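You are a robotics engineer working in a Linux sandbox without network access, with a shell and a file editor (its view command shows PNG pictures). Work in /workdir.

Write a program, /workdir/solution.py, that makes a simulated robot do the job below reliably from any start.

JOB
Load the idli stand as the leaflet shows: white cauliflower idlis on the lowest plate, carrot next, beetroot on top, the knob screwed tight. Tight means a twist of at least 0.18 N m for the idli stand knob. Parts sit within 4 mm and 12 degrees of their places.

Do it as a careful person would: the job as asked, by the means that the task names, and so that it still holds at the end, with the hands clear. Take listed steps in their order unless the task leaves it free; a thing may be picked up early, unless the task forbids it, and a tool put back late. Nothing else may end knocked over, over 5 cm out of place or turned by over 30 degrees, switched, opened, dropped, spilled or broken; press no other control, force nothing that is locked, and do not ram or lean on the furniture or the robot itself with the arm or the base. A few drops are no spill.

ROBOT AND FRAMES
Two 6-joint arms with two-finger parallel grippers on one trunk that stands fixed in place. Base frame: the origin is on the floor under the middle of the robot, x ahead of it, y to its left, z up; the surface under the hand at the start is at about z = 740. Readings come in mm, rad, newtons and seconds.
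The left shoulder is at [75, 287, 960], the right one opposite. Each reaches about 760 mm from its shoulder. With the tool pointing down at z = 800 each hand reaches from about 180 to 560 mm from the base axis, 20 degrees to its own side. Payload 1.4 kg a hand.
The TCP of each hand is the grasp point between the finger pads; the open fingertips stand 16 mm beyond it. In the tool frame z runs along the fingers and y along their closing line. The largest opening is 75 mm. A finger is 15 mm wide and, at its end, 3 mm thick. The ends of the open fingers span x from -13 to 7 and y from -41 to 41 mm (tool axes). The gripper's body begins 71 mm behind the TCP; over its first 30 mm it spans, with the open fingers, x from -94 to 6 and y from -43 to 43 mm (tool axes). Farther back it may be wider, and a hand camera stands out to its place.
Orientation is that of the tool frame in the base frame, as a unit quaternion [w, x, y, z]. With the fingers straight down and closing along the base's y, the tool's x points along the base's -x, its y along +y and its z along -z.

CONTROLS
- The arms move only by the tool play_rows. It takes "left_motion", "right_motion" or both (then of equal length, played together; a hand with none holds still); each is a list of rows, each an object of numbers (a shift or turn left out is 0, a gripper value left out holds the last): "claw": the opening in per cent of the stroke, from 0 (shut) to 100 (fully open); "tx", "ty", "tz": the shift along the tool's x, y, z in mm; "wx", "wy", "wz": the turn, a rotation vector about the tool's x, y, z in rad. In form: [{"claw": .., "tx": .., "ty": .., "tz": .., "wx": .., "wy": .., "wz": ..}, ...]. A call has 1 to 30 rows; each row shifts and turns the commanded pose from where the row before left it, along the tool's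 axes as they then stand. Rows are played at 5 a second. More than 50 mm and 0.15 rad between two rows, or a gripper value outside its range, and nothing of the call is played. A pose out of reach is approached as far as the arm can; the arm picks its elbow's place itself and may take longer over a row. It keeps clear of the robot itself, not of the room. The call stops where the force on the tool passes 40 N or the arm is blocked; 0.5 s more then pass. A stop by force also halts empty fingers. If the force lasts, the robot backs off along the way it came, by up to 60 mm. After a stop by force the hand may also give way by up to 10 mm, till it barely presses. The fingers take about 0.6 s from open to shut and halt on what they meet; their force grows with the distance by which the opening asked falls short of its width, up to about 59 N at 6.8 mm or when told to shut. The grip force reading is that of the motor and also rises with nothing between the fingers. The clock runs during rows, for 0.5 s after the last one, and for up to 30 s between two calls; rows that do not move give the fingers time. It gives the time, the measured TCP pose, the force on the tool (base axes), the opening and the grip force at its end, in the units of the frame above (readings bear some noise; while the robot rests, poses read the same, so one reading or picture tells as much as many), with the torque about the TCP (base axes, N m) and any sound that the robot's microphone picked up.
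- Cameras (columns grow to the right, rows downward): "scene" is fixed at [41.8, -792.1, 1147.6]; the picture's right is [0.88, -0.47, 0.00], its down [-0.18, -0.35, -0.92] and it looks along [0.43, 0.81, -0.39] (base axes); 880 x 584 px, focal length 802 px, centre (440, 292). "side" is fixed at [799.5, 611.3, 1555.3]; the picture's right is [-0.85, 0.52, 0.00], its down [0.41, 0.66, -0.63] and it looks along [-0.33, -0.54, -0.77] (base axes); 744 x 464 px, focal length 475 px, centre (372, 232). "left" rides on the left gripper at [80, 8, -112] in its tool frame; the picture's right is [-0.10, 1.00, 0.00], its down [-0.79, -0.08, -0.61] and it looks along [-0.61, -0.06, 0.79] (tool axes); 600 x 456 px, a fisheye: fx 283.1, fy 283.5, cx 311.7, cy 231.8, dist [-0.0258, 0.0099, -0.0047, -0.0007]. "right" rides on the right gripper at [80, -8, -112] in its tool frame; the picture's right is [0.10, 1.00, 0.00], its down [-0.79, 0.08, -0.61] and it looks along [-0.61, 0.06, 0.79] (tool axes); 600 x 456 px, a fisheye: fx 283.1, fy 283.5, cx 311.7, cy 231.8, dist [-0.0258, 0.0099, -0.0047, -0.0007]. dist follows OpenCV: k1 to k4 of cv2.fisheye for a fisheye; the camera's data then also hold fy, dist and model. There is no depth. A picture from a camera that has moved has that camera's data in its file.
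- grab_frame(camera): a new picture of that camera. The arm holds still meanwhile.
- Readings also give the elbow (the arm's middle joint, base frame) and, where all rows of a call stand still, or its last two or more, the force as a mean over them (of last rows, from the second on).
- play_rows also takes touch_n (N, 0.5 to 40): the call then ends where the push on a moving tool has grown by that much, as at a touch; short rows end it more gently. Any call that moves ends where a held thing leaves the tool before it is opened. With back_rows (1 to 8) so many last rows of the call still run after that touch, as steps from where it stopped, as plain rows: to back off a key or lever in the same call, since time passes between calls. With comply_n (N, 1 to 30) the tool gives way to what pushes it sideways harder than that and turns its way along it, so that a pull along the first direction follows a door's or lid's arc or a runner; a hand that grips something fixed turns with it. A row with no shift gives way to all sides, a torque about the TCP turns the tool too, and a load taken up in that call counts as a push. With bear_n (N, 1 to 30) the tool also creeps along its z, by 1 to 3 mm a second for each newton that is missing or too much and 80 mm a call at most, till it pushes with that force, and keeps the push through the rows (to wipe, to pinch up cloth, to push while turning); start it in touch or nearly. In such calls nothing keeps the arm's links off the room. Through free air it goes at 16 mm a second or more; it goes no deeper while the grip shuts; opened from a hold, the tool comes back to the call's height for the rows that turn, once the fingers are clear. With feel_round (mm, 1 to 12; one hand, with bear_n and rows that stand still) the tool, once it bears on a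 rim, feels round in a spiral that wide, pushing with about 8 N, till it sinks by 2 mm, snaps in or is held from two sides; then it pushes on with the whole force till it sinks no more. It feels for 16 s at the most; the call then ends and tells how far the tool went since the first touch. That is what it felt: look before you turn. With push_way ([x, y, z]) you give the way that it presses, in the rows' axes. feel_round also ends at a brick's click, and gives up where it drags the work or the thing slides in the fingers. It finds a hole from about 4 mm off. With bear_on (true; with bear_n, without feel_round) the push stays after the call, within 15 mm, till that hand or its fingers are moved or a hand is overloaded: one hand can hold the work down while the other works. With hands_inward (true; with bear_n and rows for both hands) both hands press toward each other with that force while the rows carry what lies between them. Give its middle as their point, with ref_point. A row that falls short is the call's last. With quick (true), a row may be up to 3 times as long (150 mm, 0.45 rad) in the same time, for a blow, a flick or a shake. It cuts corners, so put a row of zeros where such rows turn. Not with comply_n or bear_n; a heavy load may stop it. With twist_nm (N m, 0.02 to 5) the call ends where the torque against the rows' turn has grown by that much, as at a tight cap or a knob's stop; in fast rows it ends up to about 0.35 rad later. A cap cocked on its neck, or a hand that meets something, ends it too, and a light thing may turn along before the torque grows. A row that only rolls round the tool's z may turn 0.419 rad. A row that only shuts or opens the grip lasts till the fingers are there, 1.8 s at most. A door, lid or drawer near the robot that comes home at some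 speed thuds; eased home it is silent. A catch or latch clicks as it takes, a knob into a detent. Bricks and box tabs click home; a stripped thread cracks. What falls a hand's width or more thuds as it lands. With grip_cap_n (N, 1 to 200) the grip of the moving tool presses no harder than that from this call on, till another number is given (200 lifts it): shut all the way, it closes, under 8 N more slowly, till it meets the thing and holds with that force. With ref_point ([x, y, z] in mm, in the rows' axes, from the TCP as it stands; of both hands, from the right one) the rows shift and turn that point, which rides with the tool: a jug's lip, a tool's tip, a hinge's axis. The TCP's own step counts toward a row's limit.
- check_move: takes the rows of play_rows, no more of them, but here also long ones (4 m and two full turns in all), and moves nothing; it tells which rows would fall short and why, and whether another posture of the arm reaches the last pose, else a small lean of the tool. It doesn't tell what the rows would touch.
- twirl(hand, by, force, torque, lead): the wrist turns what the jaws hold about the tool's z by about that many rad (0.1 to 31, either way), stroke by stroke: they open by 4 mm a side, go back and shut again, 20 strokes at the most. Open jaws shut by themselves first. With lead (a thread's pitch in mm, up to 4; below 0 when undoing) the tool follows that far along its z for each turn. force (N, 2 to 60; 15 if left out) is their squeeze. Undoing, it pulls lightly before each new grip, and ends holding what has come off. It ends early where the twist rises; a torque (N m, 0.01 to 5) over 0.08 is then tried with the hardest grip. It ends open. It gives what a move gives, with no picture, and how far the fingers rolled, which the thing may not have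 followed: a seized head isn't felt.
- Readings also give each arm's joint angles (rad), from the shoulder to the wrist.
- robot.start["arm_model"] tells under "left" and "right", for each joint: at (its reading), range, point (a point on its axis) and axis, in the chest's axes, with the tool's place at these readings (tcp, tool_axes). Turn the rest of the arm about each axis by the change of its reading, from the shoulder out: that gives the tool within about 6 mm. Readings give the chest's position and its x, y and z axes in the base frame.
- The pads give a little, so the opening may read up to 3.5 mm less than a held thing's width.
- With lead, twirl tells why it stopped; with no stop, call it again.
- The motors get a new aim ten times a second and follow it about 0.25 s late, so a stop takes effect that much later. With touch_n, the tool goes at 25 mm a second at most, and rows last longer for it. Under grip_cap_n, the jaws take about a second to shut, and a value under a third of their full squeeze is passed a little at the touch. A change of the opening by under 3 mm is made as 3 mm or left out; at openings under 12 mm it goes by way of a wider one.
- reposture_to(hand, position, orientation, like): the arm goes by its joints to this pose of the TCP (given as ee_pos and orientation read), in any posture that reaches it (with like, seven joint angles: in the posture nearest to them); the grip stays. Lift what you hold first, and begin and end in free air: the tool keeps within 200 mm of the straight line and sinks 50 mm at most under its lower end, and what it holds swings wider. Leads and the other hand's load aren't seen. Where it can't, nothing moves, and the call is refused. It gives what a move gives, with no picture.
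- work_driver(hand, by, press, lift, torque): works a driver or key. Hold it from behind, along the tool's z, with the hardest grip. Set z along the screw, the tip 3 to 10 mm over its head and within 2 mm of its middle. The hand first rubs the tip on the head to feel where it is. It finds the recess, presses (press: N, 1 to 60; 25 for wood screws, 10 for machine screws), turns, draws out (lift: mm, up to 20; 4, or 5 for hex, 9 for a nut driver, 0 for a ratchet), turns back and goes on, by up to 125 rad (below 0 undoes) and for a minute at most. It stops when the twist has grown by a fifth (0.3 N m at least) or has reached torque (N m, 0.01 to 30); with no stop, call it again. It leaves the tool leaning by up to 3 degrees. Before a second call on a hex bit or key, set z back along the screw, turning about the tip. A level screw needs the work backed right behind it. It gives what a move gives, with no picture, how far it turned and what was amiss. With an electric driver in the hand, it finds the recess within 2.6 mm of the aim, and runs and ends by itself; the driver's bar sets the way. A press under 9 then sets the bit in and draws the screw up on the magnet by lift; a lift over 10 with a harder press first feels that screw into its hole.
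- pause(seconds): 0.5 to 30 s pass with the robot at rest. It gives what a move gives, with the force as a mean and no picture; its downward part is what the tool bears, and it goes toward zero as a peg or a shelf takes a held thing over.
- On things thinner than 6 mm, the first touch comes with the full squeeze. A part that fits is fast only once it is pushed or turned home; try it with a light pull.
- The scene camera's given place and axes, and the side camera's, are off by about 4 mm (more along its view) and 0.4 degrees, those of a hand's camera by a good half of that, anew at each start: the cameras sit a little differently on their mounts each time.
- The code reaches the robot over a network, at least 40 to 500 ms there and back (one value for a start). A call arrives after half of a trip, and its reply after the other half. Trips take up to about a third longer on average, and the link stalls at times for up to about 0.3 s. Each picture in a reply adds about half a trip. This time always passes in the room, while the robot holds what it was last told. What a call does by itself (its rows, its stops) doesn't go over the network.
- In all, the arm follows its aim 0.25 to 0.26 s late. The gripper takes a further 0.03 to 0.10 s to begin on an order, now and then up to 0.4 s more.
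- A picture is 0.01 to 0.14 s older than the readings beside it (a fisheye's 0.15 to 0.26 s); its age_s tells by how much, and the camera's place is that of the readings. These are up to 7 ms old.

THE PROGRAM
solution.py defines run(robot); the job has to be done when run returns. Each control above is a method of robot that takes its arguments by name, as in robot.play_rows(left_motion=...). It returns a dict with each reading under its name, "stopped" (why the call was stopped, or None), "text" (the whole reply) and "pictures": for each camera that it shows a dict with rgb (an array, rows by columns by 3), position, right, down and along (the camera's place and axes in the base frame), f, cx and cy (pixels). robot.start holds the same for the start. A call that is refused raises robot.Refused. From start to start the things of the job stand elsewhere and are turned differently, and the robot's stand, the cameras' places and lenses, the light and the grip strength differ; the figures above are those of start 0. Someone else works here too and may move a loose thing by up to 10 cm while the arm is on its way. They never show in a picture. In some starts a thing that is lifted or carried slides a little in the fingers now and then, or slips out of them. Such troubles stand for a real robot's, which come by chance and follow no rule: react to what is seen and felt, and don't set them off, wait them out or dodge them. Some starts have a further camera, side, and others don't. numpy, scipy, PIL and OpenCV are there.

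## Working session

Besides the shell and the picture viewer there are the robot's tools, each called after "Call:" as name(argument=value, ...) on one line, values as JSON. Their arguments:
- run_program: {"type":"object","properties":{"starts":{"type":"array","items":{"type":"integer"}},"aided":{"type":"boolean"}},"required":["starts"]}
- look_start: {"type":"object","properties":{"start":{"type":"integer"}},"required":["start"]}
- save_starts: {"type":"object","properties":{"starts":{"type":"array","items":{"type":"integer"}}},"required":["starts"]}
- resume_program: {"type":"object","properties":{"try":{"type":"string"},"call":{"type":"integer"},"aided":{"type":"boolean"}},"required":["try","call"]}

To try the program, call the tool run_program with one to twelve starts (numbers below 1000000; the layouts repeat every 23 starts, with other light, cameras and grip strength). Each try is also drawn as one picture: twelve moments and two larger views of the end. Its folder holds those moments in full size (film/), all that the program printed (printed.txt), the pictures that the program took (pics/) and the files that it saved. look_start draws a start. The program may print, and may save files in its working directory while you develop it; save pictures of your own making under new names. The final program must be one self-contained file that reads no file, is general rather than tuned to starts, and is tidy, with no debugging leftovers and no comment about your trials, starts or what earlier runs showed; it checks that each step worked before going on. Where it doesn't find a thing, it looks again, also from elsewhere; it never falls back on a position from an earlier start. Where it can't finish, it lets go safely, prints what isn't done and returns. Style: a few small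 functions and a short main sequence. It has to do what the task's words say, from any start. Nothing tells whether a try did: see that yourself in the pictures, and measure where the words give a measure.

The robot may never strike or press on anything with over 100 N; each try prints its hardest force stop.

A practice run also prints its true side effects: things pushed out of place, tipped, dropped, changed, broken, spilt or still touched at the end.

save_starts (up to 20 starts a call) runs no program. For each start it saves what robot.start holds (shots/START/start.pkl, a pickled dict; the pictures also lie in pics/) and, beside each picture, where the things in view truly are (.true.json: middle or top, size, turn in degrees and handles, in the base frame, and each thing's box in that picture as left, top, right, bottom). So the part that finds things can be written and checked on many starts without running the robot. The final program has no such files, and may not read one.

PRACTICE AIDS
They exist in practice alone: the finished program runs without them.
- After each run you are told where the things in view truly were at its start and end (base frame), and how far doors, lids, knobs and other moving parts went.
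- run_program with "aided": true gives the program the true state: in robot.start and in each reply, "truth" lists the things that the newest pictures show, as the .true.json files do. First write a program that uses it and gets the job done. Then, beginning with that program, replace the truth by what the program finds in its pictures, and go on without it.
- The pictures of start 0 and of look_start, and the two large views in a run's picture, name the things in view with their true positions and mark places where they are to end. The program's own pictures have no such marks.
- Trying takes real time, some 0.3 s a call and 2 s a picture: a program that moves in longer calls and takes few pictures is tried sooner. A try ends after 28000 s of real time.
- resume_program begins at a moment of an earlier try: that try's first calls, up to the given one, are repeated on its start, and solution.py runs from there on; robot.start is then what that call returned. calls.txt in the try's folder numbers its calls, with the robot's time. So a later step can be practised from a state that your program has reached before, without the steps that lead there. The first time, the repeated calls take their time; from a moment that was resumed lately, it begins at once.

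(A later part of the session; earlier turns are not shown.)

```bash
cd /workdir && ls && wc -l src/*.py solution.py dev/*.py && cat solution.py && cat src/a_head.py src/b_kin.py
```

```text
dev
pics
runs
shots
solution.py
src
start0
tmp
    25 src/a_head.py
    88 src/b_kin.py
   199 src/c_view.py
   156 src/d_map.py
   149 src/e_arm.py
    99 src/f_plan.py
   118 src/g_hold.py
   193 src/h_job.py
    26 solution.py
    13 dev/an1.py
    19 dev/an2.py
    12 dev/an3.py
    40 dev/ba1.py
    54 dev/ba2.py
     4 dev/build.py
  1028 dev/core.py
    59 dev/dev.py
    15 dev/geo.py
    33 dev/kin.py
    42 dev/lib0.py
    12 dev/plot.py
    23 dev/pnp0.py
    44 dev/pp.py
    16 dev/replay.py
    11 dev/sheet.py
    30 dev/t_cal.py
    32 dev/t_ekf.py
    18 dev/t_kin.py
    11 dev/t_vis.py
    98 dev/vis.py
  2667 total
import os; os.environ['OMP_NUM_THREADS']=os.environ['OPENBLAS_NUM_THREADS']='1'
import sys,pickle; sys.path.insert(0,'/workdir/dev')
from core import *
import dev
def true(robot,name,near=None): return [(t['name'][-12:],np.array(t['centre']),t['yaw'],t['tilt']) for t in robot.truth if name in t['name'] and (near is None or apart(t['centre'],near)<90)]
def run(robot):
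    robot=dev.Tape(robot); W=World(); A=[Arm(robot,n,W) for n in('left','right')]
    for a in A:
        a.look(); a.jump(a.solve(np.array([280,400*a.side,980.]),tool(np.pi,-.15)))
    for a in A: survey(a)
    dev.log([(t.kind,t.sightings) for t in W.things])
    W.stand=W.all('foot')[0]; W.back=max(t.c[0]+SHAPES[t.kind][0] for t in W.things)+25
    site=choose_site(W); dev.log('site',site)
    for t in sorted(W.all('spacer')+W.all('knob'),key=lambda t:apart(t.c,site)):
        if apart(t.c,site)<85: shift(A,W.like(t),site)
    place_stand(A,site); dev.log('TRUE',true(robot,'foot'),W.rod_yaw/DEG%90)
    for t in sorted(W.all('spacer')+W.all('knob'),key=lambda t:apart(t.c,site))[0:]:
        if apart(t.c,site)<140: shift(A,W.like(t),site)
    seat=FIRST_SEAT
    for colour in('white','carrot','beetroot'):
        thread_on(A,'spacer',seat); seat+=SPACER; dev.log('TRUE',true(robot,'',W.stand.c))
        thread_on(A,'plate',seat); seat+=HUB; dev.log('TRUE',true(robot,'',W.stand.c))
        for cup in CUPS: serve(A,colour,cup)
        dev.log('TRUE',true(robot,'',W.stand.c))
    thread_on(A,'spacer',seat); dev.log('TRUE',true(robot,'',W.stand.c))
    for a in A: park(a)
"""Load the idli stand: spacers, plates and idlis in the leaflet's order, then the knob.

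Lengths are in mm and angles in rad. The motors' readings are several degrees off, so all planning
is done in a map that the hand cameras build together with an estimate of each arm's errors.
"""
import cv2
import numpy as np
from scipy import ndimage
from scipy.spatial.transform import Rotation

TABLE = 740.0
UP = np.array([0.0, 0.0, 1.0])
DEG = np.pi / 180

# Outline of each kind of thing as it lies: radius, height, half thickness (0 for a flat ring).
SHAPES = {'plate': (81.2, 754.0, 0), 'foot': (61.2, 742.5, 0), 'idli': (26.4, 757.4, 13.6),
          'knob': (16.7, 767.5, 4), 'spacer': (11.3, 755.0, 0)}
TOPS = {'plate': 768.0, 'foot': 752.0, 'idli': 771.0, 'spacer': 756.0, 'knob': 772.0}
ROD_TOP = 911.0


class Trouble(Exception):
    """A step did not work."""


# ---------------------------------------------------------------- geometry of the arms

LOW = np.array([-2.583, -1.536, 0.55, -1.536, 0.035, -2.059])
HIGH = np.array([3.019, 2.059, 3.054, 1.536, 3.107, 2.059])
UPPER_ARM, FOREARM, FOREARM_BEND, WRIST, HAND = 264.0, 252.25, 0.2402, 74.0, np.array([44.0, 0, 166.3])


def rot(axis, angle):
    """Turn about the x, y or z axis (0, 1, 2)."""
    i, j, R = (axis + 1) % 3, (axis + 2) % 3, np.eye(3)
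    R[i, i] = R[j, j] = np.cos(angle)
    R[j, i] = np.sin(angle)
    R[i, j] = -R[j, i]
    return R


def turn(vector):
    return cv2.Rodrigues(np.array(vector, float))[0]


def turn_of(R):
    return Rotation.from_matrix(R).as_rotvec()


def wrap(angle, period=2 * np.pi):
    return (angle + period / 2) % period - period / 2


def ring(n):
    angles = np.arange(n) * 2 * np.pi / n
    return np.c_[np.cos(angles), np.sin(angles), np.zeros(n)]


def apart(a, b):
    """Distance on the table."""
    return np.hypot(a[0] - b[0], a[1] - b[1])


def tool(heading, lean=0.0):
    """Fingers down, the camera's side toward heading and raised by lean."""
    return rot(2, heading) @ rot(1, -lean) @ np.diag([1.0, -1.0, -1.0])


def shoulder(side):
    return np.array([60.0, 300.0 * side, 960.0])


def forward(side, q):
    """The tool's place and axes, and the places of the joints between shoulder and hand."""
    R = rot(2, -side * q[0])
    joints = [shoulder(side) + 20 * R[:, 0]]
    for pitch, length in zip(np.cumsum(q[1:4]) - [0, FOREARM_BEND, 0], (UPPER_ARM, FOREARM, WRIST)):
        joints.append(joints[-1] + length * (R @ [np.sin(pitch), 0, np.cos(pitch)]))
    R = R @ rot(1, q[1:4].sum()) @ rot(0, -side * (q[4] - np.pi / 2)) @ rot(2, -side * q[5])
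    return joints[-1] + R @ HAND, R, joints


def inverse(side, p, R):
    """Joint angles for a pose of the tool; the elbow is stretched where it is too far."""
    w = p - R @ HAND - shoulder(side)
    azimuth = np.arctan2(w[1], w[0])
    M = rot(2, -azimuth) @ R
    pitch, yaw = np.arctan2(M[0, 2], M[2, 2]) % (2 * np.pi), -np.arcsin(np.clip(M[1, 2], -1, 1))
    N = (rot(1, pitch) @ rot(0, yaw)).T @ M
    r, h = np.hypot(w[0], w[1]) - 20 - WRIST * np.sin(pitch), w[2] - WRIST * np.cos(pitch)
    bend = np.arccos(np.clip((r * r + h * h - UPPER_ARM ** 2 - FOREARM ** 2) / (2 * UPPER_ARM * FOREARM), -1, 1))
    lift = np.arctan2(r, h) - np.arctan2(FOREARM * np.sin(bend), UPPER_ARM + FOREARM * np.cos(bend))
    elbow = bend + FOREARM_BEND
    return np.array([-side * azimuth, lift, elbow, pitch - lift - elbow, np.pi / 2 - side * yaw,
                     -side * np.arctan2(N[1, 0], N[0, 0])])


def leeway(q):
    """How far the joints are from their limits."""
    return min((q - LOW).min(), (HIGH - q).min())


def weight_torques(side, q, load):
    """Rough torque (N m) of the arm's own weight and a load (N) on its four middle joints."""
    p, R, joints = forward(side, q)
    masses = [(1.3, (joints[0] + joints[1]) / 2), (1.0, (joints[1] + joints[2]) / 2), (0.6, joints[3]),
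              (0.7, p - R @ [44, 0, 110]), (load / 9.8, p)]
    swung = rot(2, -side * q[0])
    axes = [swung[:, 1]] * 3 + [-side * (swung @ rot(1, q[1:4].sum()))[:, 0]]
    moments = [sum(m * (c - joint) for m, c in masses[i:]) for i, joint in enumerate(joints)]
    return np.array([9.8e-3 * (m[0] * a[1] - m[1] * a[0]) for m, a in zip(moments, axes)])
```

```bash
cd /workdir && cat src/c_view.py src/d_map.py
```

```text
# ---------------------------------------------------------------- pictures

# For each kind, the band of radii that is not green and the band around it that is, in shares of its radius.
BANDS = {'plate': (0.5, 0.92, 1.06, 1.25), 'foot': (0.4, 0.9, 1.08, 1.3), 'idli': (0, 0.8, 1.2, 1.5),
         'knob': (0, 0.8, 1.3, 1.7), 'spacer': (0.55, 0.95, 1.3, 1.9)}
# The steam holes of a plate whose square hole lies along the axes, and its cups.
DOTS = np.concatenate([np.array([[56, 0, 0], [65.6, 6.8, 0], [65.6, -6.8, 0], [73.6, 0, 0], [72.2, 14, 0],
                                 [72.2, -14, 0]]) @ rot(2, k * np.pi / 2) for k in range(4)])
CUPS = 48.5 * ring(8)[1::2]


class Sighting:
    """A thing's outline as fitted in one picture."""

    def __init__(self, kind, c, cov, quality, seen):
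        self.kind, self.c, self.cov, self.quality, self.seen = kind, c, cov, quality, seen


class View:
    """A hand camera's picture, with the camera's place t and axes R in the map."""

    def __init__(self, picture, mount, gap, load):
        self.lens, (self.t, self.R) = picture, mount
        self.rgb = cv2.GaussianBlur(picture['rgb'].astype(np.float32), (0, 0), 0.6)
        self.beside_fingers = self.free = self.beside_gripper(gap)
        if load is not None:
            self.free = cv2.fillConvexPoly(self.free.copy(), cv2.convexHull(np.int32(self.project(load))), 0)
        red, green, blue = cv2.split(self.rgb)
        other = (2 * red + blue) / 3
        ratio = (cv2.GaussianBlur(other, (0, 0), 0.7) + 2) / (cv2.GaussianBlur(green, (0, 0), 0.7) + 2)
        table = (self.beside_fingers > 0) & (ratio < 0.92) & (ratio > 0.6) & (blue > 0.62 * green) & (green > 45) & (red < green)
        if table.sum() < 200:
            raise Trouble('the table is not in the picture')
        usual, self.level = np.median(ratio[table]), np.median(green[table])
        self.hue = ratio / usual - 1
        self.tint = (other - usual * green) / self.level
        self.grey = green / self.level
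        dark = np.clip((0.45 - self.grey) / 0.1, 0, 1) * (self.hue > -0.08)
        self.solid = np.maximum(np.clip((self.hue - 0.04) / 0.08, 0, 1), dark).astype(np.float32)

    def project(self, points):
        X, lens = (np.asarray(points) - self.t) @ self.R, self.lens
        r = np.hypot(X[..., 0], X[..., 1]) + 1e-9
        angle = np.minimum(np.arctan2(r, X[..., 2]), 1.5)
        scale = angle * np.polyval([*lens['dist'][::-1], 1], angle * angle) / r
        return np.stack([lens['f'] * scale * X[..., 0] + lens['cx'], lens['fy'] * scale * X[..., 1] + lens['cy']], -1)

    @staticmethod
    def at(image, pixels):
        """The image's values at these pixels."""
        flat = np.asarray(pixels, np.float32).reshape(len(pixels), -1, 2)
        values = cv2.remap(image, flat[..., 0], flat[..., 1], cv2.INTER_LINEAR)
        return values.reshape(pixels.shape[:-1] + image.shape[2:])

    def beside_gripper(self, gap):
        """1 where the picture shows the room, 0 on the gripper and the lens's dark border."""
        mask = np.zeros(self.rgb.shape[:2], np.uint8)
        finger = np.array([[7, 0, 16], [7, 3, 16], [7, 7, -5], [7, 29, -48], [7, 29, -64], [-90, 20, -64],
                           [-90, -1, -64], [-5, 0, 16]]) + [0, gap / 2, 0]
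        body = [[7, y, -56] for y in np.linspace(-44, 44, 5)] + [[7, 44, -200], [7, -44, -200]]
        for part in (finger, finger * [1, -1, 1], body):
            cv2.fillPoly(mask, [np.int32(self.project(part))], 1)
        rows, columns = np.indices(mask.shape)
        mask[np.hypot(columns - self.lens['cx'], rows - self.lens['cy']) > 1.04 * self.lens['f']] = 1
        mask[[0, -1]] = mask[:, [0, -1]] = 1
        return 1 - cv2.dilate(mask, np.ones((7, 7), np.uint8)).astype(np.float32)

    def outline(self, kind, c):
        """Pixels on the outline of such a thing with its middle at c."""
        radius, _, half = SHAPES[kind]
        circle = ring(96 if radius > 40 else 40)
        if not half:
            return self.project(c + radius * circle)
        size = np.array([radius, radius, half])
        eye = (self.t - c) / size
        distance = np.linalg.norm(eye)
        eye = eye / distance
        across = np.cross(eye, [0.3, 0.9, 0])
        across /= np.linalg.norm(across)
        rim = circle @ np.array([across, np.cross(eye, across), eye])
        return self.project(c + size * (eye / distance + np.sqrt(max(1 - distance ** -2, 0.01)) * rim))

    def edges(self, kind, c, reach):
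        """Where the thing gives way to green near its expected outline: pixels, normals, found, in view."""
        pixels = self.outline(kind, c)
        along = np.roll(pixels, -1, 0) - np.roll(pixels, 1, 0)
        normals = np.c_[along[:, 1], -along[:, 0]] / (np.linalg.norm(along, axis=1)[:, None] + 1e-9)
        normals *= np.sign(np.sum(normals * (pixels - pixels.mean(0))))
        steps = np.arange(-reach - 3, reach + 3.01, 0.5)
        rays = pixels[:, None] + steps[:, None] * normals[:, None]
        value = self.at(-self.grey if kind == 'knob' else self.tint, rays)
        green, free = 1 - self.at(self.solid, rays), self.at(self.free, rays) > 0.5
        drop = value[:, 4:-8] + value[:, 5:-7] - value[:, 7:-5] - value[:, 8:-4]
        i, k = np.arange(len(rays)), np.argmax(drop * (0.05 + green[:, 12:]) * (1.05 - green[:, 3:-9]), 1)
        for _ in range(2):
            k = np.clip(k, 1, drop.shape[1] - 2)
            k += np.argmax([drop[i, k - 1], drop[i, k], drop[i, k + 1]], 0) - 1
        k = np.clip(k, 1, drop.shape[1] - 2)
        before, peak, after = drop[i, k - 1], drop[i, k], drop[i, k + 1]
        offset = steps[k + 6] + 0.5 * np.clip(0.5 * (before - after) / np.minimum(before - 2 * peak + after, -1e-6), -1, 1)
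        seen = free[:, len(steps) // 2]
        found = seen & free[i, k + 6] & (green[i, k + 12] > 0.4) & (peak > 0.03)
        return pixels + offset[:, None] * normals, normals, found, seen

    def fit(self, kind, guess, rough=6.0, slack=6.0):
        """Fit the outline from a guess that is about rough off on the table and slack in height."""
        c = np.array(guess, float)
        scale = self.lens['f'] / np.linalg.norm(c - self.t)
        for reach in (np.clip(round(rough * scale), 4, 16), 4, 3):
            pixels, normals, found, seen = self.edges(kind, c, reach)
            if found.mean() < 0.25:
                return None
            for tolerance in (reach / 2, reach / 4, 0.6, 0.6):
                errors = [np.sum((self.outline(kind, c + d) - pixels) * normals, 1) for d in 0.1 * np.eye(4, 3)]
                error = errors.pop()
                J = 10 * (errors - error).T
                weights = found / (1 + (error / tolerance) ** 2) ** 2
                c -= np.linalg.solve(J.T @ (weights[:, None] * J) + np.diag([1e-3, 1e-3, slack ** -2]),
                                     J.T @ (weights * error) + UP * (c - guess) / slack ** 2)
            if np.linalg.norm(c - guess) > 3 * (rough + slack):
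                return None
        good = found & (abs(error) < 1 + 0.01 * SHAPES[kind][0] * scale)
        if good.mean() < 0.25:
            return None
        J = np.c_[J, np.ones(len(J))][good]
        cov = np.linalg.inv(J.T @ J * 100 / len(good) + np.diag([1e-4, 1e-4, 1e-4, 0.4 ** -2]))[:3, :3]
        return Sighting(kind, c, cov + 0.2 ** 2 * np.eye(3), good.sum() / max(seen.sum(), 1), seen.mean())

    def inside(self, image, c, radius):
        """The image's median over a level disc, or None where the disc is mostly hidden."""
        pixels = self.project(c + np.concatenate([radius * k * ring(12) for k in (0.3, 0.65, 1)]))
        free = self.at(self.free, pixels) > 0.5
        return np.median(self.at(image, pixels)[free], 0) if free.mean() > 0.5 else None

    def colour(self, c, radius=15):
        """'white', 'carrot', 'beetroot', 'dark', 'steel' or 'green' around c; None where hidden."""
        rgb = self.inside(self.rgb, c, radius)
        if rgb is None:
            return None
        red, green, blue = rgb / self.level
        if red > 1.5 * green and blue > 0.9 * green:
            return 'beetroot'
        if red > 1.15 * green and blue < 0.75 * green:
            return 'carrot'
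        if self.inside(self.solid, c, radius) < 0.5:
            return 'green'
        return 'dark' if green < 0.6 else 'white'

    def guesses(self, searched, step=2.5):
        """Places where a disc stands out from the green, for each searched (kind, height)."""
        span = min(1.9 * (self.t[2] - TABLE), 480)
        line, height = np.arange(-span, span, step), 754.0
        grid = np.stack([*np.meshgrid(self.t[0] + line, self.t[1] + line), np.full((len(line),) * 2, height)], -1)
        pixels = self.project(grid)
        free = self.at(self.free, pixels)
        solid = self.at(self.solid, pixels) * free
        for kind, z in searched:
            bands, least = BANDS[kind], 0.3 if kind == 'spacer' else 0.5
            shrink = (self.t[2] - z) / (self.t[2] - height)
            if shrink < 0.35:
                continue
            radius = SHAPES[kind][0] / shrink / step
            n = int(radius * bands[3]) + 1
            distance = np.hypot(*np.mgrid[-n:n + 1, -n:n + 1]) / radius
            discs = [np.float32((distance >= a) & (distance <= b)) for a, b in (bands[:2], bands[2:])]
            shown, filled = ([cv2.filter2D(m, -1, d / d.sum(), borderType=0) for d in discs] for m in (free, solid))
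            score = (filled[0] / (shown[0] + 0.02) - filled[1] / (shown[1] + 0.02)) * (np.minimum(*shown) > 0.35)
            for c in grid[(score > least) & (score == ndimage.maximum_filter(score, int(1.2 * radius) | 1))]:
                yield kind, self.t + (c - self.t) * shrink

    def sightings(self, expected, searched, slack):
        """The things that show well, from the expected (kind, place) and from a search of the picture."""
        found = []
        for kind, guess in [*expected, *self.guesses(searched)]:
            if any(apart(guess, s.c) < SHAPES[s.kind][0] for s in found) or apart(guess, self.t) > 2 * (self.t[2] - guess[2]):
                continue
            s = self.fit(kind, guess, 4 + 0.08 * SHAPES[kind][0], slack)
            if s and s.quality > 0.7 and s.seen > 0.5 and abs(s.c[2] - guess[2]) < 2.5 * slack:
                s.colour = self.colour(s.c + UP * SHAPES[kind][2] * 0.6, 0.6 * SHAPES[kind][0])
                allowed = {'idli': ('white', 'carrot', 'beetroot'), 'knob': ('dark',)}.get(kind)
                if not allowed or s.colour in allowed:
                    found.append(s)
        return found

    def darkness(self, points, axes):
        """How much darker the picture is at points of a plate than all around them."""
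        pixels = self.project(points[..., None, :] + np.r_[[np.zeros(3)], 3.6 * ring(6)] @ axes.T)
        grey, free = self.at(self.grey, pixels), self.at(self.beside_fingers, pixels).min(-1)
        return np.clip(1 - grey[..., 0] / (grey[..., 1:].min(-1) + 0.05), -0.05, 0.3) * free

    def plate_yaw(self, c):
        """How a level plate is turned, from its steam holes; None where they do not show."""
        yaws = np.arange(180) * DEG / 2
        score = self.darkness(c + np.array([DOTS @ rot(2, yaw).T for yaw in yaws]), np.eye(3)).sum(1)
        score = ndimage.gaussian_filter1d(score, 1, mode='wrap')
        dev.log('   yaw', yaws[score.argmax()] / DEG, score.max(), np.median(score))  #dev
        return yaws[score.argmax()] if score.max() - np.median(score) > 0.6 else None


# ---------------------------------------------------------------- the map and the arms' errors

# An arm's errors: joint offsets, what is left of them near the present posture, bending under
# weight, shift and tilt of its mount, and shift and turn of its camera.
OFFSET, LOCAL, BENDING, SHIFT, TILT, CAMERA_SHIFT, CAMERA_TURN = map(
    slice, (0, 6, 12, 16, 19, 21, 24), (6, 12, 16, 19, 21, 24, 27))
USUAL_ERRORS = np.r_[0, 0.008, np.zeros(10), 0.0008, 0.001, 0.005, 0.027, 0, 0, -2, 0, -0.018, 0, 0, -2, np.zeros(3)]
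ERROR_SPREAD = np.r_[0.008, 0.01, 0.01, 0.05, 0.04, 0.04, 0.0015, 0.001, 0.001, 0.003, 0.003, 0.004,
                     0.0005, 0.001, 0.003, 0.008, 12, 7, 5, 0.005, 0.008, 2.5, 2.5, 3, 0.004, 0.004, 0.004]
ERRORS = len(USUAL_ERRORS)
CELL = 4.0
CELLS = np.stack(np.meshgrid(np.arange(140, 760, CELL), np.arange(-640, 640, CELL), [TABLE], indexing='ij'), -1)[:, :, 0]


class Thing:
    """A thing in the map."""

    def __init__(self, world, kind, colour):
        self.world, self.kind, self.colour = world, kind, colour
        self.slot = np.arange(len(world.x), len(world.x) + 3)
        self.sightings, self.last_seen, self.yaw = 0, -1, None

    @property
    def c(self):
        return self.world.x[self.slot]


class World:
    """A Kalman filter over both arms' errors and the places of the things."""

    def __init__(self):
        self.x, self.P = np.tile(USUAL_ERRORS, 2), np.diag(np.tile(ERROR_SPREAD, 2) ** 2)
        self.things, self.looks = [], 0
        self.stand, self.stack, self.back = None, [], 650.0
        self.bare = np.zeros(CELLS.shape[:2])

    def all(self, kind, colour=None):
        return [t for t in self.things if t.kind == kind and colour in (None, t.colour) and t.sightings > 1]

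    def add(self, kind, c, colour=None, spread=(60, 60, 0.5)):
        thing = Thing(self, kind, colour)
        self.x, self.P = np.r_[self.x, c], np.pad(self.P, (0, 3))
        self.P[thing.slot, thing.slot] = np.square(spread)
        self.things.append(thing)
        return thing

    def fade(self, slot, keep, spread):
        """Forget part of what is known about these states."""
        self.x[slot] *= keep
        self.P[slot] *= keep
        self.P[:, slot] *= keep
        self.P[slot, slot] += (1 - keep ** 2) * spread ** 2

    def compare(self, pairs, arm, view, sway, blur):
        """For (thing, sighting) pairs: how they differ, how that depends on the state, and its noise."""
        H, noise = np.zeros((3 * len(pairs), len(self.x))), np.zeros((3 * len(pairs),) * 2)
        for i, (thing, s) in enumerate(pairs):
            rows = slice(3 * i, 3 * i + 3)
            H[rows, arm.slot] = -sway[:3] - np.cross(sway[3:].T, s.c - view.t).T
            H[rows, thing.slot] = np.eye(3)
            noise[rows, rows] = s.cov * blur ** 2
        return np.ravel([s.c - thing.c for thing, s in pairs]), H, noise

    def correct(self, difference, H, noise):
        gain = np.linalg.solve(H @ self.P @ H.T + noise, H @ self.P).T
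        self.x = self.x + gain @ difference
        self.P = self.P - gain @ H @ self.P
        self.P = (self.P + self.P.T) / 2

    def match(self, sightings, compare):
        """Pair sightings with known things, and drop the pairs that disagree with the others."""
        def misfit(pairs):
            difference, H, noise = compare(pairs)
            W = np.linalg.inv(H @ self.P @ H.T + noise)
            pull = (W @ difference).reshape(-1, 3)
            return [p @ np.linalg.solve(W[3 * i:3 * i + 3, 3 * i:3 * i + 3], p) for i, p in enumerate(pull)]
        pairs = []
        for s in sightings:
            near = [t for t in self.things if t.kind == s.kind and apart(t.c, s.c) < 70
                    and (s.kind != 'idli' or t.colour == s.colour) and all(t is not u for u, _ in pairs)]
            if near:
                pairs.append((min(near, key=lambda t: apart(t.c, s.c)), s))
        while pairs and max(misfits := misfit(pairs)) > 25:
            pairs.pop(np.argmax(misfits))
        return pairs

    def take_in(self, arm, view, blur):
        """Correct the map by a picture; with a blur above 1 only roughly."""
        view.t, view.R, sway = arm.camera()
        lift = sway[2] + np.cross(sway[3:].T, 150 * view.R[:, 2])[:, 2]
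        slack = 4 + 2 * np.sqrt(lift @ self.P[np.ix_(arm.slot, arm.slot)] @ lift)
        searched = [(kind, shape[1]) for kind, shape in SHAPES.items()]
        if self.stand and self.stand.kind == 'plate':
            searched.insert(0, ('plate', self.stand.c[2]))
        expected = sorted(((t.kind, t.c) for t in self.things), key=lambda e: (-SHAPES[e[0]][0], -e[1][2]))
        sightings = view.sightings(expected, searched, slack)

        def compare(pairs):
            return self.compare(pairs, arm, view, sway, blur)
        pairs = self.match(sightings, compare)
        for s in sightings:
            if s.quality > 0.8 and s.seen > 0.6 and all(s is not u for _, u in pairs):
                height = min((z for kind, z in searched if kind == s.kind), key=lambda z: abs(z - s.c[2]))
                pairs.append((self.add(s.kind, [*s.c[:2], height], s.colour), s))
        pairs = self.match([s for _, s in pairs], compare)
        if pairs:
            self.correct(*compare(pairs))
        for thing, s in pairs:
            thing.sightings += blur == 1
            thing.last_seen, thing.sighting = self.looks, s
        view.t, view.R, _ = arm.camera()
        self.prune(view)
        return pairs

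    def prune(self, view):
        """Forget things where the picture shows bare green or another thing."""
        shown = [t for t in self.things if t.last_seen == self.looks]
        for thing in self.things[:]:
            radius = SHAPES[thing.kind][0]
            if thing not in shown:
                replaced = any(apart(t.c, thing.c) < 0.7 * (radius + SHAPES[t.kind][0]) for t in shown)
                cover = view.inside(view.solid, thing.c, 0.8 * radius)
                gone = cover is not None and cover < 0.1 and apart(thing.c, view.t) < view.t[2] - TABLE
                if replaced or gone:
                    self.things.remove(thing)
                    dev.log('   pruned', thing.kind, thing.c, thing.sightings, replaced)  #dev
        if self.stand:
            self.stand = self.like(self.stand) or self.stand

    def like(self, thing):
        """The thing itself or, if it is no longer where it was, the nearest one like it."""
        alike = [t for t in self.things if t.kind == thing.kind and abs(t.c[2] - thing.c[2]) < 12
                 and (t.kind != 'idli' or t.colour == thing.colour) and apart(t.c, thing.c) < 130]
        return min(alike, key=lambda t: apart(t.c, thing.c), default=None)

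    def note_table(self, view):
        """Count for each cell of the table how often it showed as bare table top."""
        pixels = view.project(CELLS)
        near = np.linalg.norm(CELLS - view.t, axis=-1) < 2.2 * (view.t[2] - TABLE)
        green = (abs(view.at(view.hue, pixels) + 0.02) < 0.08) & (view.at(view.grey, pixels) > 0.45)
        self.bare += near & green & (view.at(view.free, pixels) > 0.5)

    def room(self):
        """For each cell, how far the bare table reaches around it, with the loose steel parts taken away."""
        bare = self.bare > 0
        for thing in self.things:
            if thing.kind != 'idli':
                bare |= distances(thing.c) < SHAPES[thing.kind][0] + 8
        return CELL * ndimage.distance_transform_edt(np.pad(ndimage.median_filter(bare, 3), 1))[1:-1, 1:-1]


def distances(c):
    """From each cell of the table to c."""
    return np.hypot(CELLS[..., 0] - c[0], CELLS[..., 1] - c[1])
```

```bash
cd /workdir && cat src/e_arm.py src/f_plan.py
```

```text
# ---------------------------------------------------------------- moving an arm

FRICTION = np.array([0.003, 0.012, 0.008, 0.008, 0.008, 0.0065])  # how far each joint trails its aim
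PLAY = np.array([0.0033, 0, 0, 0, 0.001, 0.002])  # of the gears that no weight holds to one side
STIFFNESS = 1000 * np.array([80, 80, 80, 10, 10, 10])  # N mm per rad
PAD = np.array([0.0, 0.0, 9.0])  # where the fingers hold things, in the tool's axes


class Arm:
    """One arm. Poses are those of its pads in the map; q is what the motors read, aim what they are told."""

    def __init__(self, robot, name, world):
        self.robot, self.name, self.world = robot, name, world
        self.side = 1 if name == 'left' else -1
        self.slot = np.arange(ERRORS) + (ERRORS if name == 'right' else 0)
        self.q = self.aim = self.q_looked = np.delete(robot.start[name + '_joint angles'], 2)
        self.play, self.friction, self.weight, self.held = np.zeros(6), FRICTION, 0.0, None
        self.note(robot.start)
        p, R, _ = forward(self.side, self.q)
        camera = robot.start['pictures'][name]
        axes = Rotation.from_matrix(np.transpose([camera[k] for k in ('right', 'down', 'along')])).as_matrix()
        self.mount = R.T @ (camera['position'] - p) - PAD, R.T @ axes

    def note(self, reply):
        """Take over the readings of a reply."""
        q = np.delete(reply[self.name + '_joint angles'], 2)
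        self.q, self.play = q, np.clip(self.play + q - self.q, -PLAY, PLAY)
        self.gap, self.stopped, self.reply = reply[self.name + '_finger_gap'], reply['stopped'], reply

    def pose(self, q=None, errors=None):
        """Where the pads truly are, and the tool's axes, when the motors read q."""
        e = self.world.x[self.slot] if errors is None else errors
        q = self.q if q is None else q
        true = q + e[OFFSET] + e[LOCAL] - np.clip(self.play + q - self.q, -PLAY, PLAY)
        true[1:5] += e[BENDING] * weight_torques(self.side, q, self.weight)
        p, R, _ = forward(self.side, true)
        tilt, base = turn([*e[TILT], 0]), shoulder(self.side)
        return base + e[SHIFT] + tilt @ (p + R @ PAD - base), tilt @ R

    def solve(self, p, R):
        """What the motors have to read for this pose."""
        e, base = self.world.x[self.slot], shoulder(self.side)
        tilt = turn([*e[TILT], 0])
        q = inverse(self.side, base + (p - R @ PAD - base - e[SHIFT]) @ tilt, tilt.T @ R) - e[OFFSET] - e[LOCAL]
        q[1:5] -= e[BENDING] * weight_torques(self.side, q, self.weight)
        return q + np.clip(self.play + 5 * (q - self.q + self.play), -PLAY, PLAY)

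    def levers(self, q):
        """How the tool moves with each joint: a row a joint."""
        return np.array([forward(self.side, q + d)[0] - forward(self.side, q - d)[0] for d in np.eye(6) / 200]) * 100

    def sag(self, q):
        """How far the aim has to lead for the soft joints to bear the load."""
        return self.weight * self.levers(q)[:, 2] / STIFFNESS

    def camera_on_hand(self, e):
        return self.mount[0] + e[CAMERA_SHIFT], turn(e[CAMERA_TURN]) @ self.mount[1]

    def camera(self):
        """The camera's place and axes, and how both sway with each of the arm's errors."""
        def place(e):
            (p, R), (t, S) = self.pose(errors=e), self.camera_on_hand(e)
            return p + R @ t, R @ S
        errors = self.world.x[self.slot]
        t, R = place(errors)
        sway = [np.r_[u - t, turn_of(S @ R.T)] for u, S in map(place, errors + np.diag(ERROR_SPREAD / 100))]
        return t, R, np.array(sway).T * 100 / ERROR_SPREAD

    def look(self):
        """Take a picture and correct the map by it."""
        world, picture = self.world, self.robot.grab_frame(camera=self.name)['pictures'][self.name]
        world.fade(self.slot[LOCAL], 0.9 * np.exp(-np.linalg.norm(self.q - self.q_looked)), ERROR_SPREAD[LOCAL])
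        self.q_looked, world.looks = self.q, world.looks + 1
        t, R = self.camera_on_hand(world.x[self.slot])
        view = View(picture, (t + PAD, R), self.gap, self.held.hull() + PAD if self.held else None)
        doubt = np.sqrt(np.diag(world.P)[self.slot[OFFSET]]).max()
        for blur in (10, 4, 1) if doubt > 0.015 else (1,):
            view.pairs = world.take_in(self, view, blur)
        world.note_table(view)
        dev.looked(self, view)  #dev
        return view

    def jump(self, q):
        """Go to these readings by the joints, which also makes the aim known again."""
        p, R, _ = forward(self.side, q)
        orientation = np.roll(Rotation.from_matrix(R).as_quat(), 1).tolist()
        self.note(self.robot.reposture_to(hand=self.name, position=p.tolist(), orientation=orientation))
        self.aim = q

    def play_rows(self, aims, claw=None, **options):
        """Send the motors through these aims, a row for each."""
        for start in range(0, len(aims), 30):
            rows, (p, R, _) = [], forward(self.side, self.aim)
            for aim in aims[start:start + 30]:
                if leeway(aim) < 0:
                    raise Trouble('a pose is out of reach')
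                next_p, next_R, _ = forward(self.side, aim)
                step = np.r_[R.T @ (next_p - p), turn_of(R.T @ next_R)]
                rows.append(dict(zip(('tx', 'ty', 'tz', 'wx', 'wy', 'wz'), step.tolist())))
                p, R = next_p, next_R
            if claw is not None:
                rows[0]['claw'] = claw
            self.note(self.robot.play_rows(**{self.name + '_motion': rows}, **options))
            self.aim = self.q if self.stopped else aim
            if self.stopped:
                return

    def follow(self, path, step=40.0, **options):
        """Go through these readings in rows no longer than step, leading each joint by its friction."""
        aims, q, aim = [], self.q, self.aim
        lead = np.clip(self.aim - self.q - self.sag(self.q), -2.5 * self.friction, 2.5 * self.friction)
        for goal in path:
            way, far = np.sign(goal - q), abs(goal - q)
            needed = way * np.where(far > 0.015, self.friction, np.maximum(self.friction, way * lead))
            lead = np.where(far > 0.001, needed, np.clip(lead, -0.7 * self.friction, 0.7 * self.friction))
            change = goal + lead + self.sag(goal) - aim
            poses = [forward(self.side, aim + k * change) for k in np.linspace(0, 1, 5)]
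            size = max(max(np.linalg.norm(b[0] - a[0]) / step, np.linalg.norm(turn_of(a[1].T @ b[1])) / 0.135)
                       for a, b in zip(poses, poses[1:]))
            aims += [aim + k * change for k in np.linspace(0, 1, int(4 * size) + 2)[1:]]
            q, aim = goal, aim + change
        self.play_rows(aims + aims[-1:], **options)
        trailing = np.clip(way * (aim - self.q - self.sag(self.q)), 0.4 * FRICTION, 2 * FRICTION)
        self.friction = self.friction + 0.2 * (far > 0.04) * (trailing - self.friction)

    def line(self, p, R, step=30.0, **options):
        """Move straight to p."""
        start = self.pose()[0]
        count = int(np.linalg.norm(p - start) / step) + 1
        self.follow([self.solve(start + (p - start) * k / count, R) for k in range(1, count + 1)], step + 8, **options)

    def settle(self, p, R, within=1.2, height=1.8):
        """Nudge the tool until it is at the pose; the last bit with the wrist, which moves most finely."""
        for _ in range(6):
            at, axes = self.pose()
            dev.log('   settle', at - p, turn_of(axes @ R.T) / DEG)  #dev
            if abs(at[2] - p[2]) > height or apart(at, p) > 3 + within or np.linalg.norm(turn_of(axes.T @ R)) > 0.02:
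                self.follow([self.solve(p, R)])
            elif apart(at, p) > within:
                nudge = np.linalg.solve(self.levers(self.q)[3:5, :2].T, (p - at)[:2])
                self.follow([self.q + np.r_[0, 0, 0, nudge, 0]])
            else:
                return

    def grip(self, opening, force=200):
        """Open or shut the fingers to this width."""
        self.play_rows([self.aim], claw=float(np.clip(opening / 0.75, 0, 100)), grip_cap_n=force)


# ---------------------------------------------------------------- keeping clear

HOVER = 55.0
SHELF = 165.0, 900.0  # front and top of what the arms stand on


def hand_balls(gap):
    """Balls (x, y, z, radius) that cover the hand, in the tool's axes from the pads."""
    def row(a, b, n):
        return np.linspace(a, b, n)
    finger = np.concatenate([row([7, 0, 16, 0], [7, 0, -58, 0], 12), row([7, 3, 16, 0], [7, 7, -5, 0], 3),
                             row([7, 7, -5, 0], [7, 29, -50, 0], 5), row([-5, 0, 16, 0], [-45, 0, -35, 0], 8),
                             row([-5, 3, 16, 0], [-45, 20, -35, 0], 6), row([-55, 10, -50, 9], [-85, 12, -58, 9], 4)])
    finger[:, 1] += gap / 2
    rails = [[x, y, -68, 10] for x in np.linspace(-84, -3, 8) for y in np.linspace(-33, 33, 7)]
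    motor = [*row([-44, 0, -100, 31], [-44, 0, -190, 33], 6), [-82, 0, -95, 16]]
    camera = [*row([-10, 0, -122, 7], [70, 0, -122, 9], 10), [86, 0, -121, 21]]
    return np.concatenate([finger, finger * [1, -1, 1, 1], rails, motor, camera]) - [*PAD, 0]


def obstacles(world, but=None):
    """Upright cylinders (x, y, radius, top) around the things in the map."""
    x, y = world.stand.c[:2] if world.stand else (0, 0)
    found = [[x, y, 6.5, ROD_TOP]] + [[x + dx, y + dy, radius, top] for dx, dy, radius, top in world.stack]
    found = found if world.stand and but is not world.stand else [[0, 0, 0, 0]]
    for t in world.things:
        if t is not but:
            found.append([*t.c[:2], SHAPES[t.kind][0], t.c[2] if t.kind == 'plate' else TOPS[t.kind]])
            if t.kind == 'plate':
                found.append([*t.c[:2], 12, t.c[2] + 14])
    return np.array(found)


def clearance(arm, q, balls, cylinders):
    """How near the hand, its load and the forearm come to the table, the things and what lies behind them."""
    p, R = arm.pose(q)
    read, _, joints = forward(arm.side, q)
    links = np.array([joints[3], joints[2], *np.linspace(joints[2], joints[1], 5)[1:]]) + p - R @ PAD - read
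    c, radius = np.r_[p + balls[:, :3] @ R.T, links], np.r_[balls[:, 3], np.full(len(links), 45)]
    beside = np.hypot(c[:, :1] - cylinders[:, 0], c[:, 1:2] - cylinders[:, 1]) - cylinders[:, 2]
    above = c[:, 2:] - cylinders[:, 3]
    things = np.where((beside > 0) & (above > 0), np.hypot(beside, above), np.maximum(beside, above)).min(1)
    shelf = np.maximum(c[:, 0] - SHELF[0], c[:, 2] - SHELF[1])
    behind = arm.world.back + 0.4 * (c[:, 2] - TABLE) - c[:, 0]
    return (np.min([things, shelf, behind, c[:, 2] - TABLE + 12], 0) - radius).min()


def awkwardness(arm, points, R, balls, cylinders):
    """A cost of having the pads at these points: infinite where the arm cannot or would touch something."""
    qs = [arm.solve(point, R) for point in points]
    slack = min(map(leeway, qs))
    if slack < 0.06:
        return np.inf
    clear = min(clearance(arm, q, balls, cylinders) for q in qs)
    return np.inf if clear < 2 else 0.3 / min(slack, 0.4) + 20 / min(clear, 25)


def within_reach(arm, p, R):
    """Readings for the pose, or for the nearest one toward the arm's comfortable range."""
    outward = (p - shoulder(arm.side)) * [1, 1, 0]
    outward *= 1 - 330 / np.linalg.norm(outward)
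    qs = [arm.solve(p - share * outward, R) for share in np.linspace(0, 1, 11)]
    return next((q for q in qs if leeway(q) > 0.05), None)


def travel(arm, p, R):
    """Go to a pose by the lowest way that keeps clear of everything."""
    start, axes = arm.pose()
    goal, cylinders = arm.solve(p, R), obstacles(arm.world)
    balls = hand_balls(arm.gap)
    if arm.held:
        balls = np.r_[balls, np.pad(arm.held.hull(), ((0, 0), (0, 1)))]
    if leeway(goal) < 0.02:
        raise Trouble('a place is out of reach')
    ends = min(clearance(arm, q, balls, cylinders) for q in (arm.q, goal))
    ways = []
    for height in (0, 850, 900, 965, 1000):
        vias = [within_reach(arm, np.r_[at[:2], height], S) for at, S in ((start, axes), (p, R)) if at[2] < height - 10]
        way = [arm.q, *(q for q in vias if q is not None), goal]
        legs = [np.linspace(a, b, int(abs(b - a).max() / 0.05) + 2) for a, b in zip(way, way[1:])]
        steps = np.concatenate(legs)
        free = np.minimum(*(np.linalg.norm(steps[:, :3] - q[:3], axis=1) for q in (arm.q, goal)))
        spare = min(clearance(arm, q, balls, cylinders) - min(ends - 3 + 40 * f, 25) for q, f in zip(steps, free))
        ways.append((spare, way))
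        if spare > 0:
            break
    spare, way = max(ways, key=lambda w: w[0])
    dev.log('  travel', arm.name, p, 'spare', spare, len(ways), 'ends', ends)  #dev
    arm.follow(way[1:], 35 if arm.held else 45)


def park(arm):
    """Take an arm out of the way."""
    place = np.array([280, 420 * arm.side, 980.0])
    if np.linalg.norm(arm.pose()[0] - place) > 30:
        travel(arm, place, tool(np.pi, -0.15))
        arm.jump(arm.q)
```

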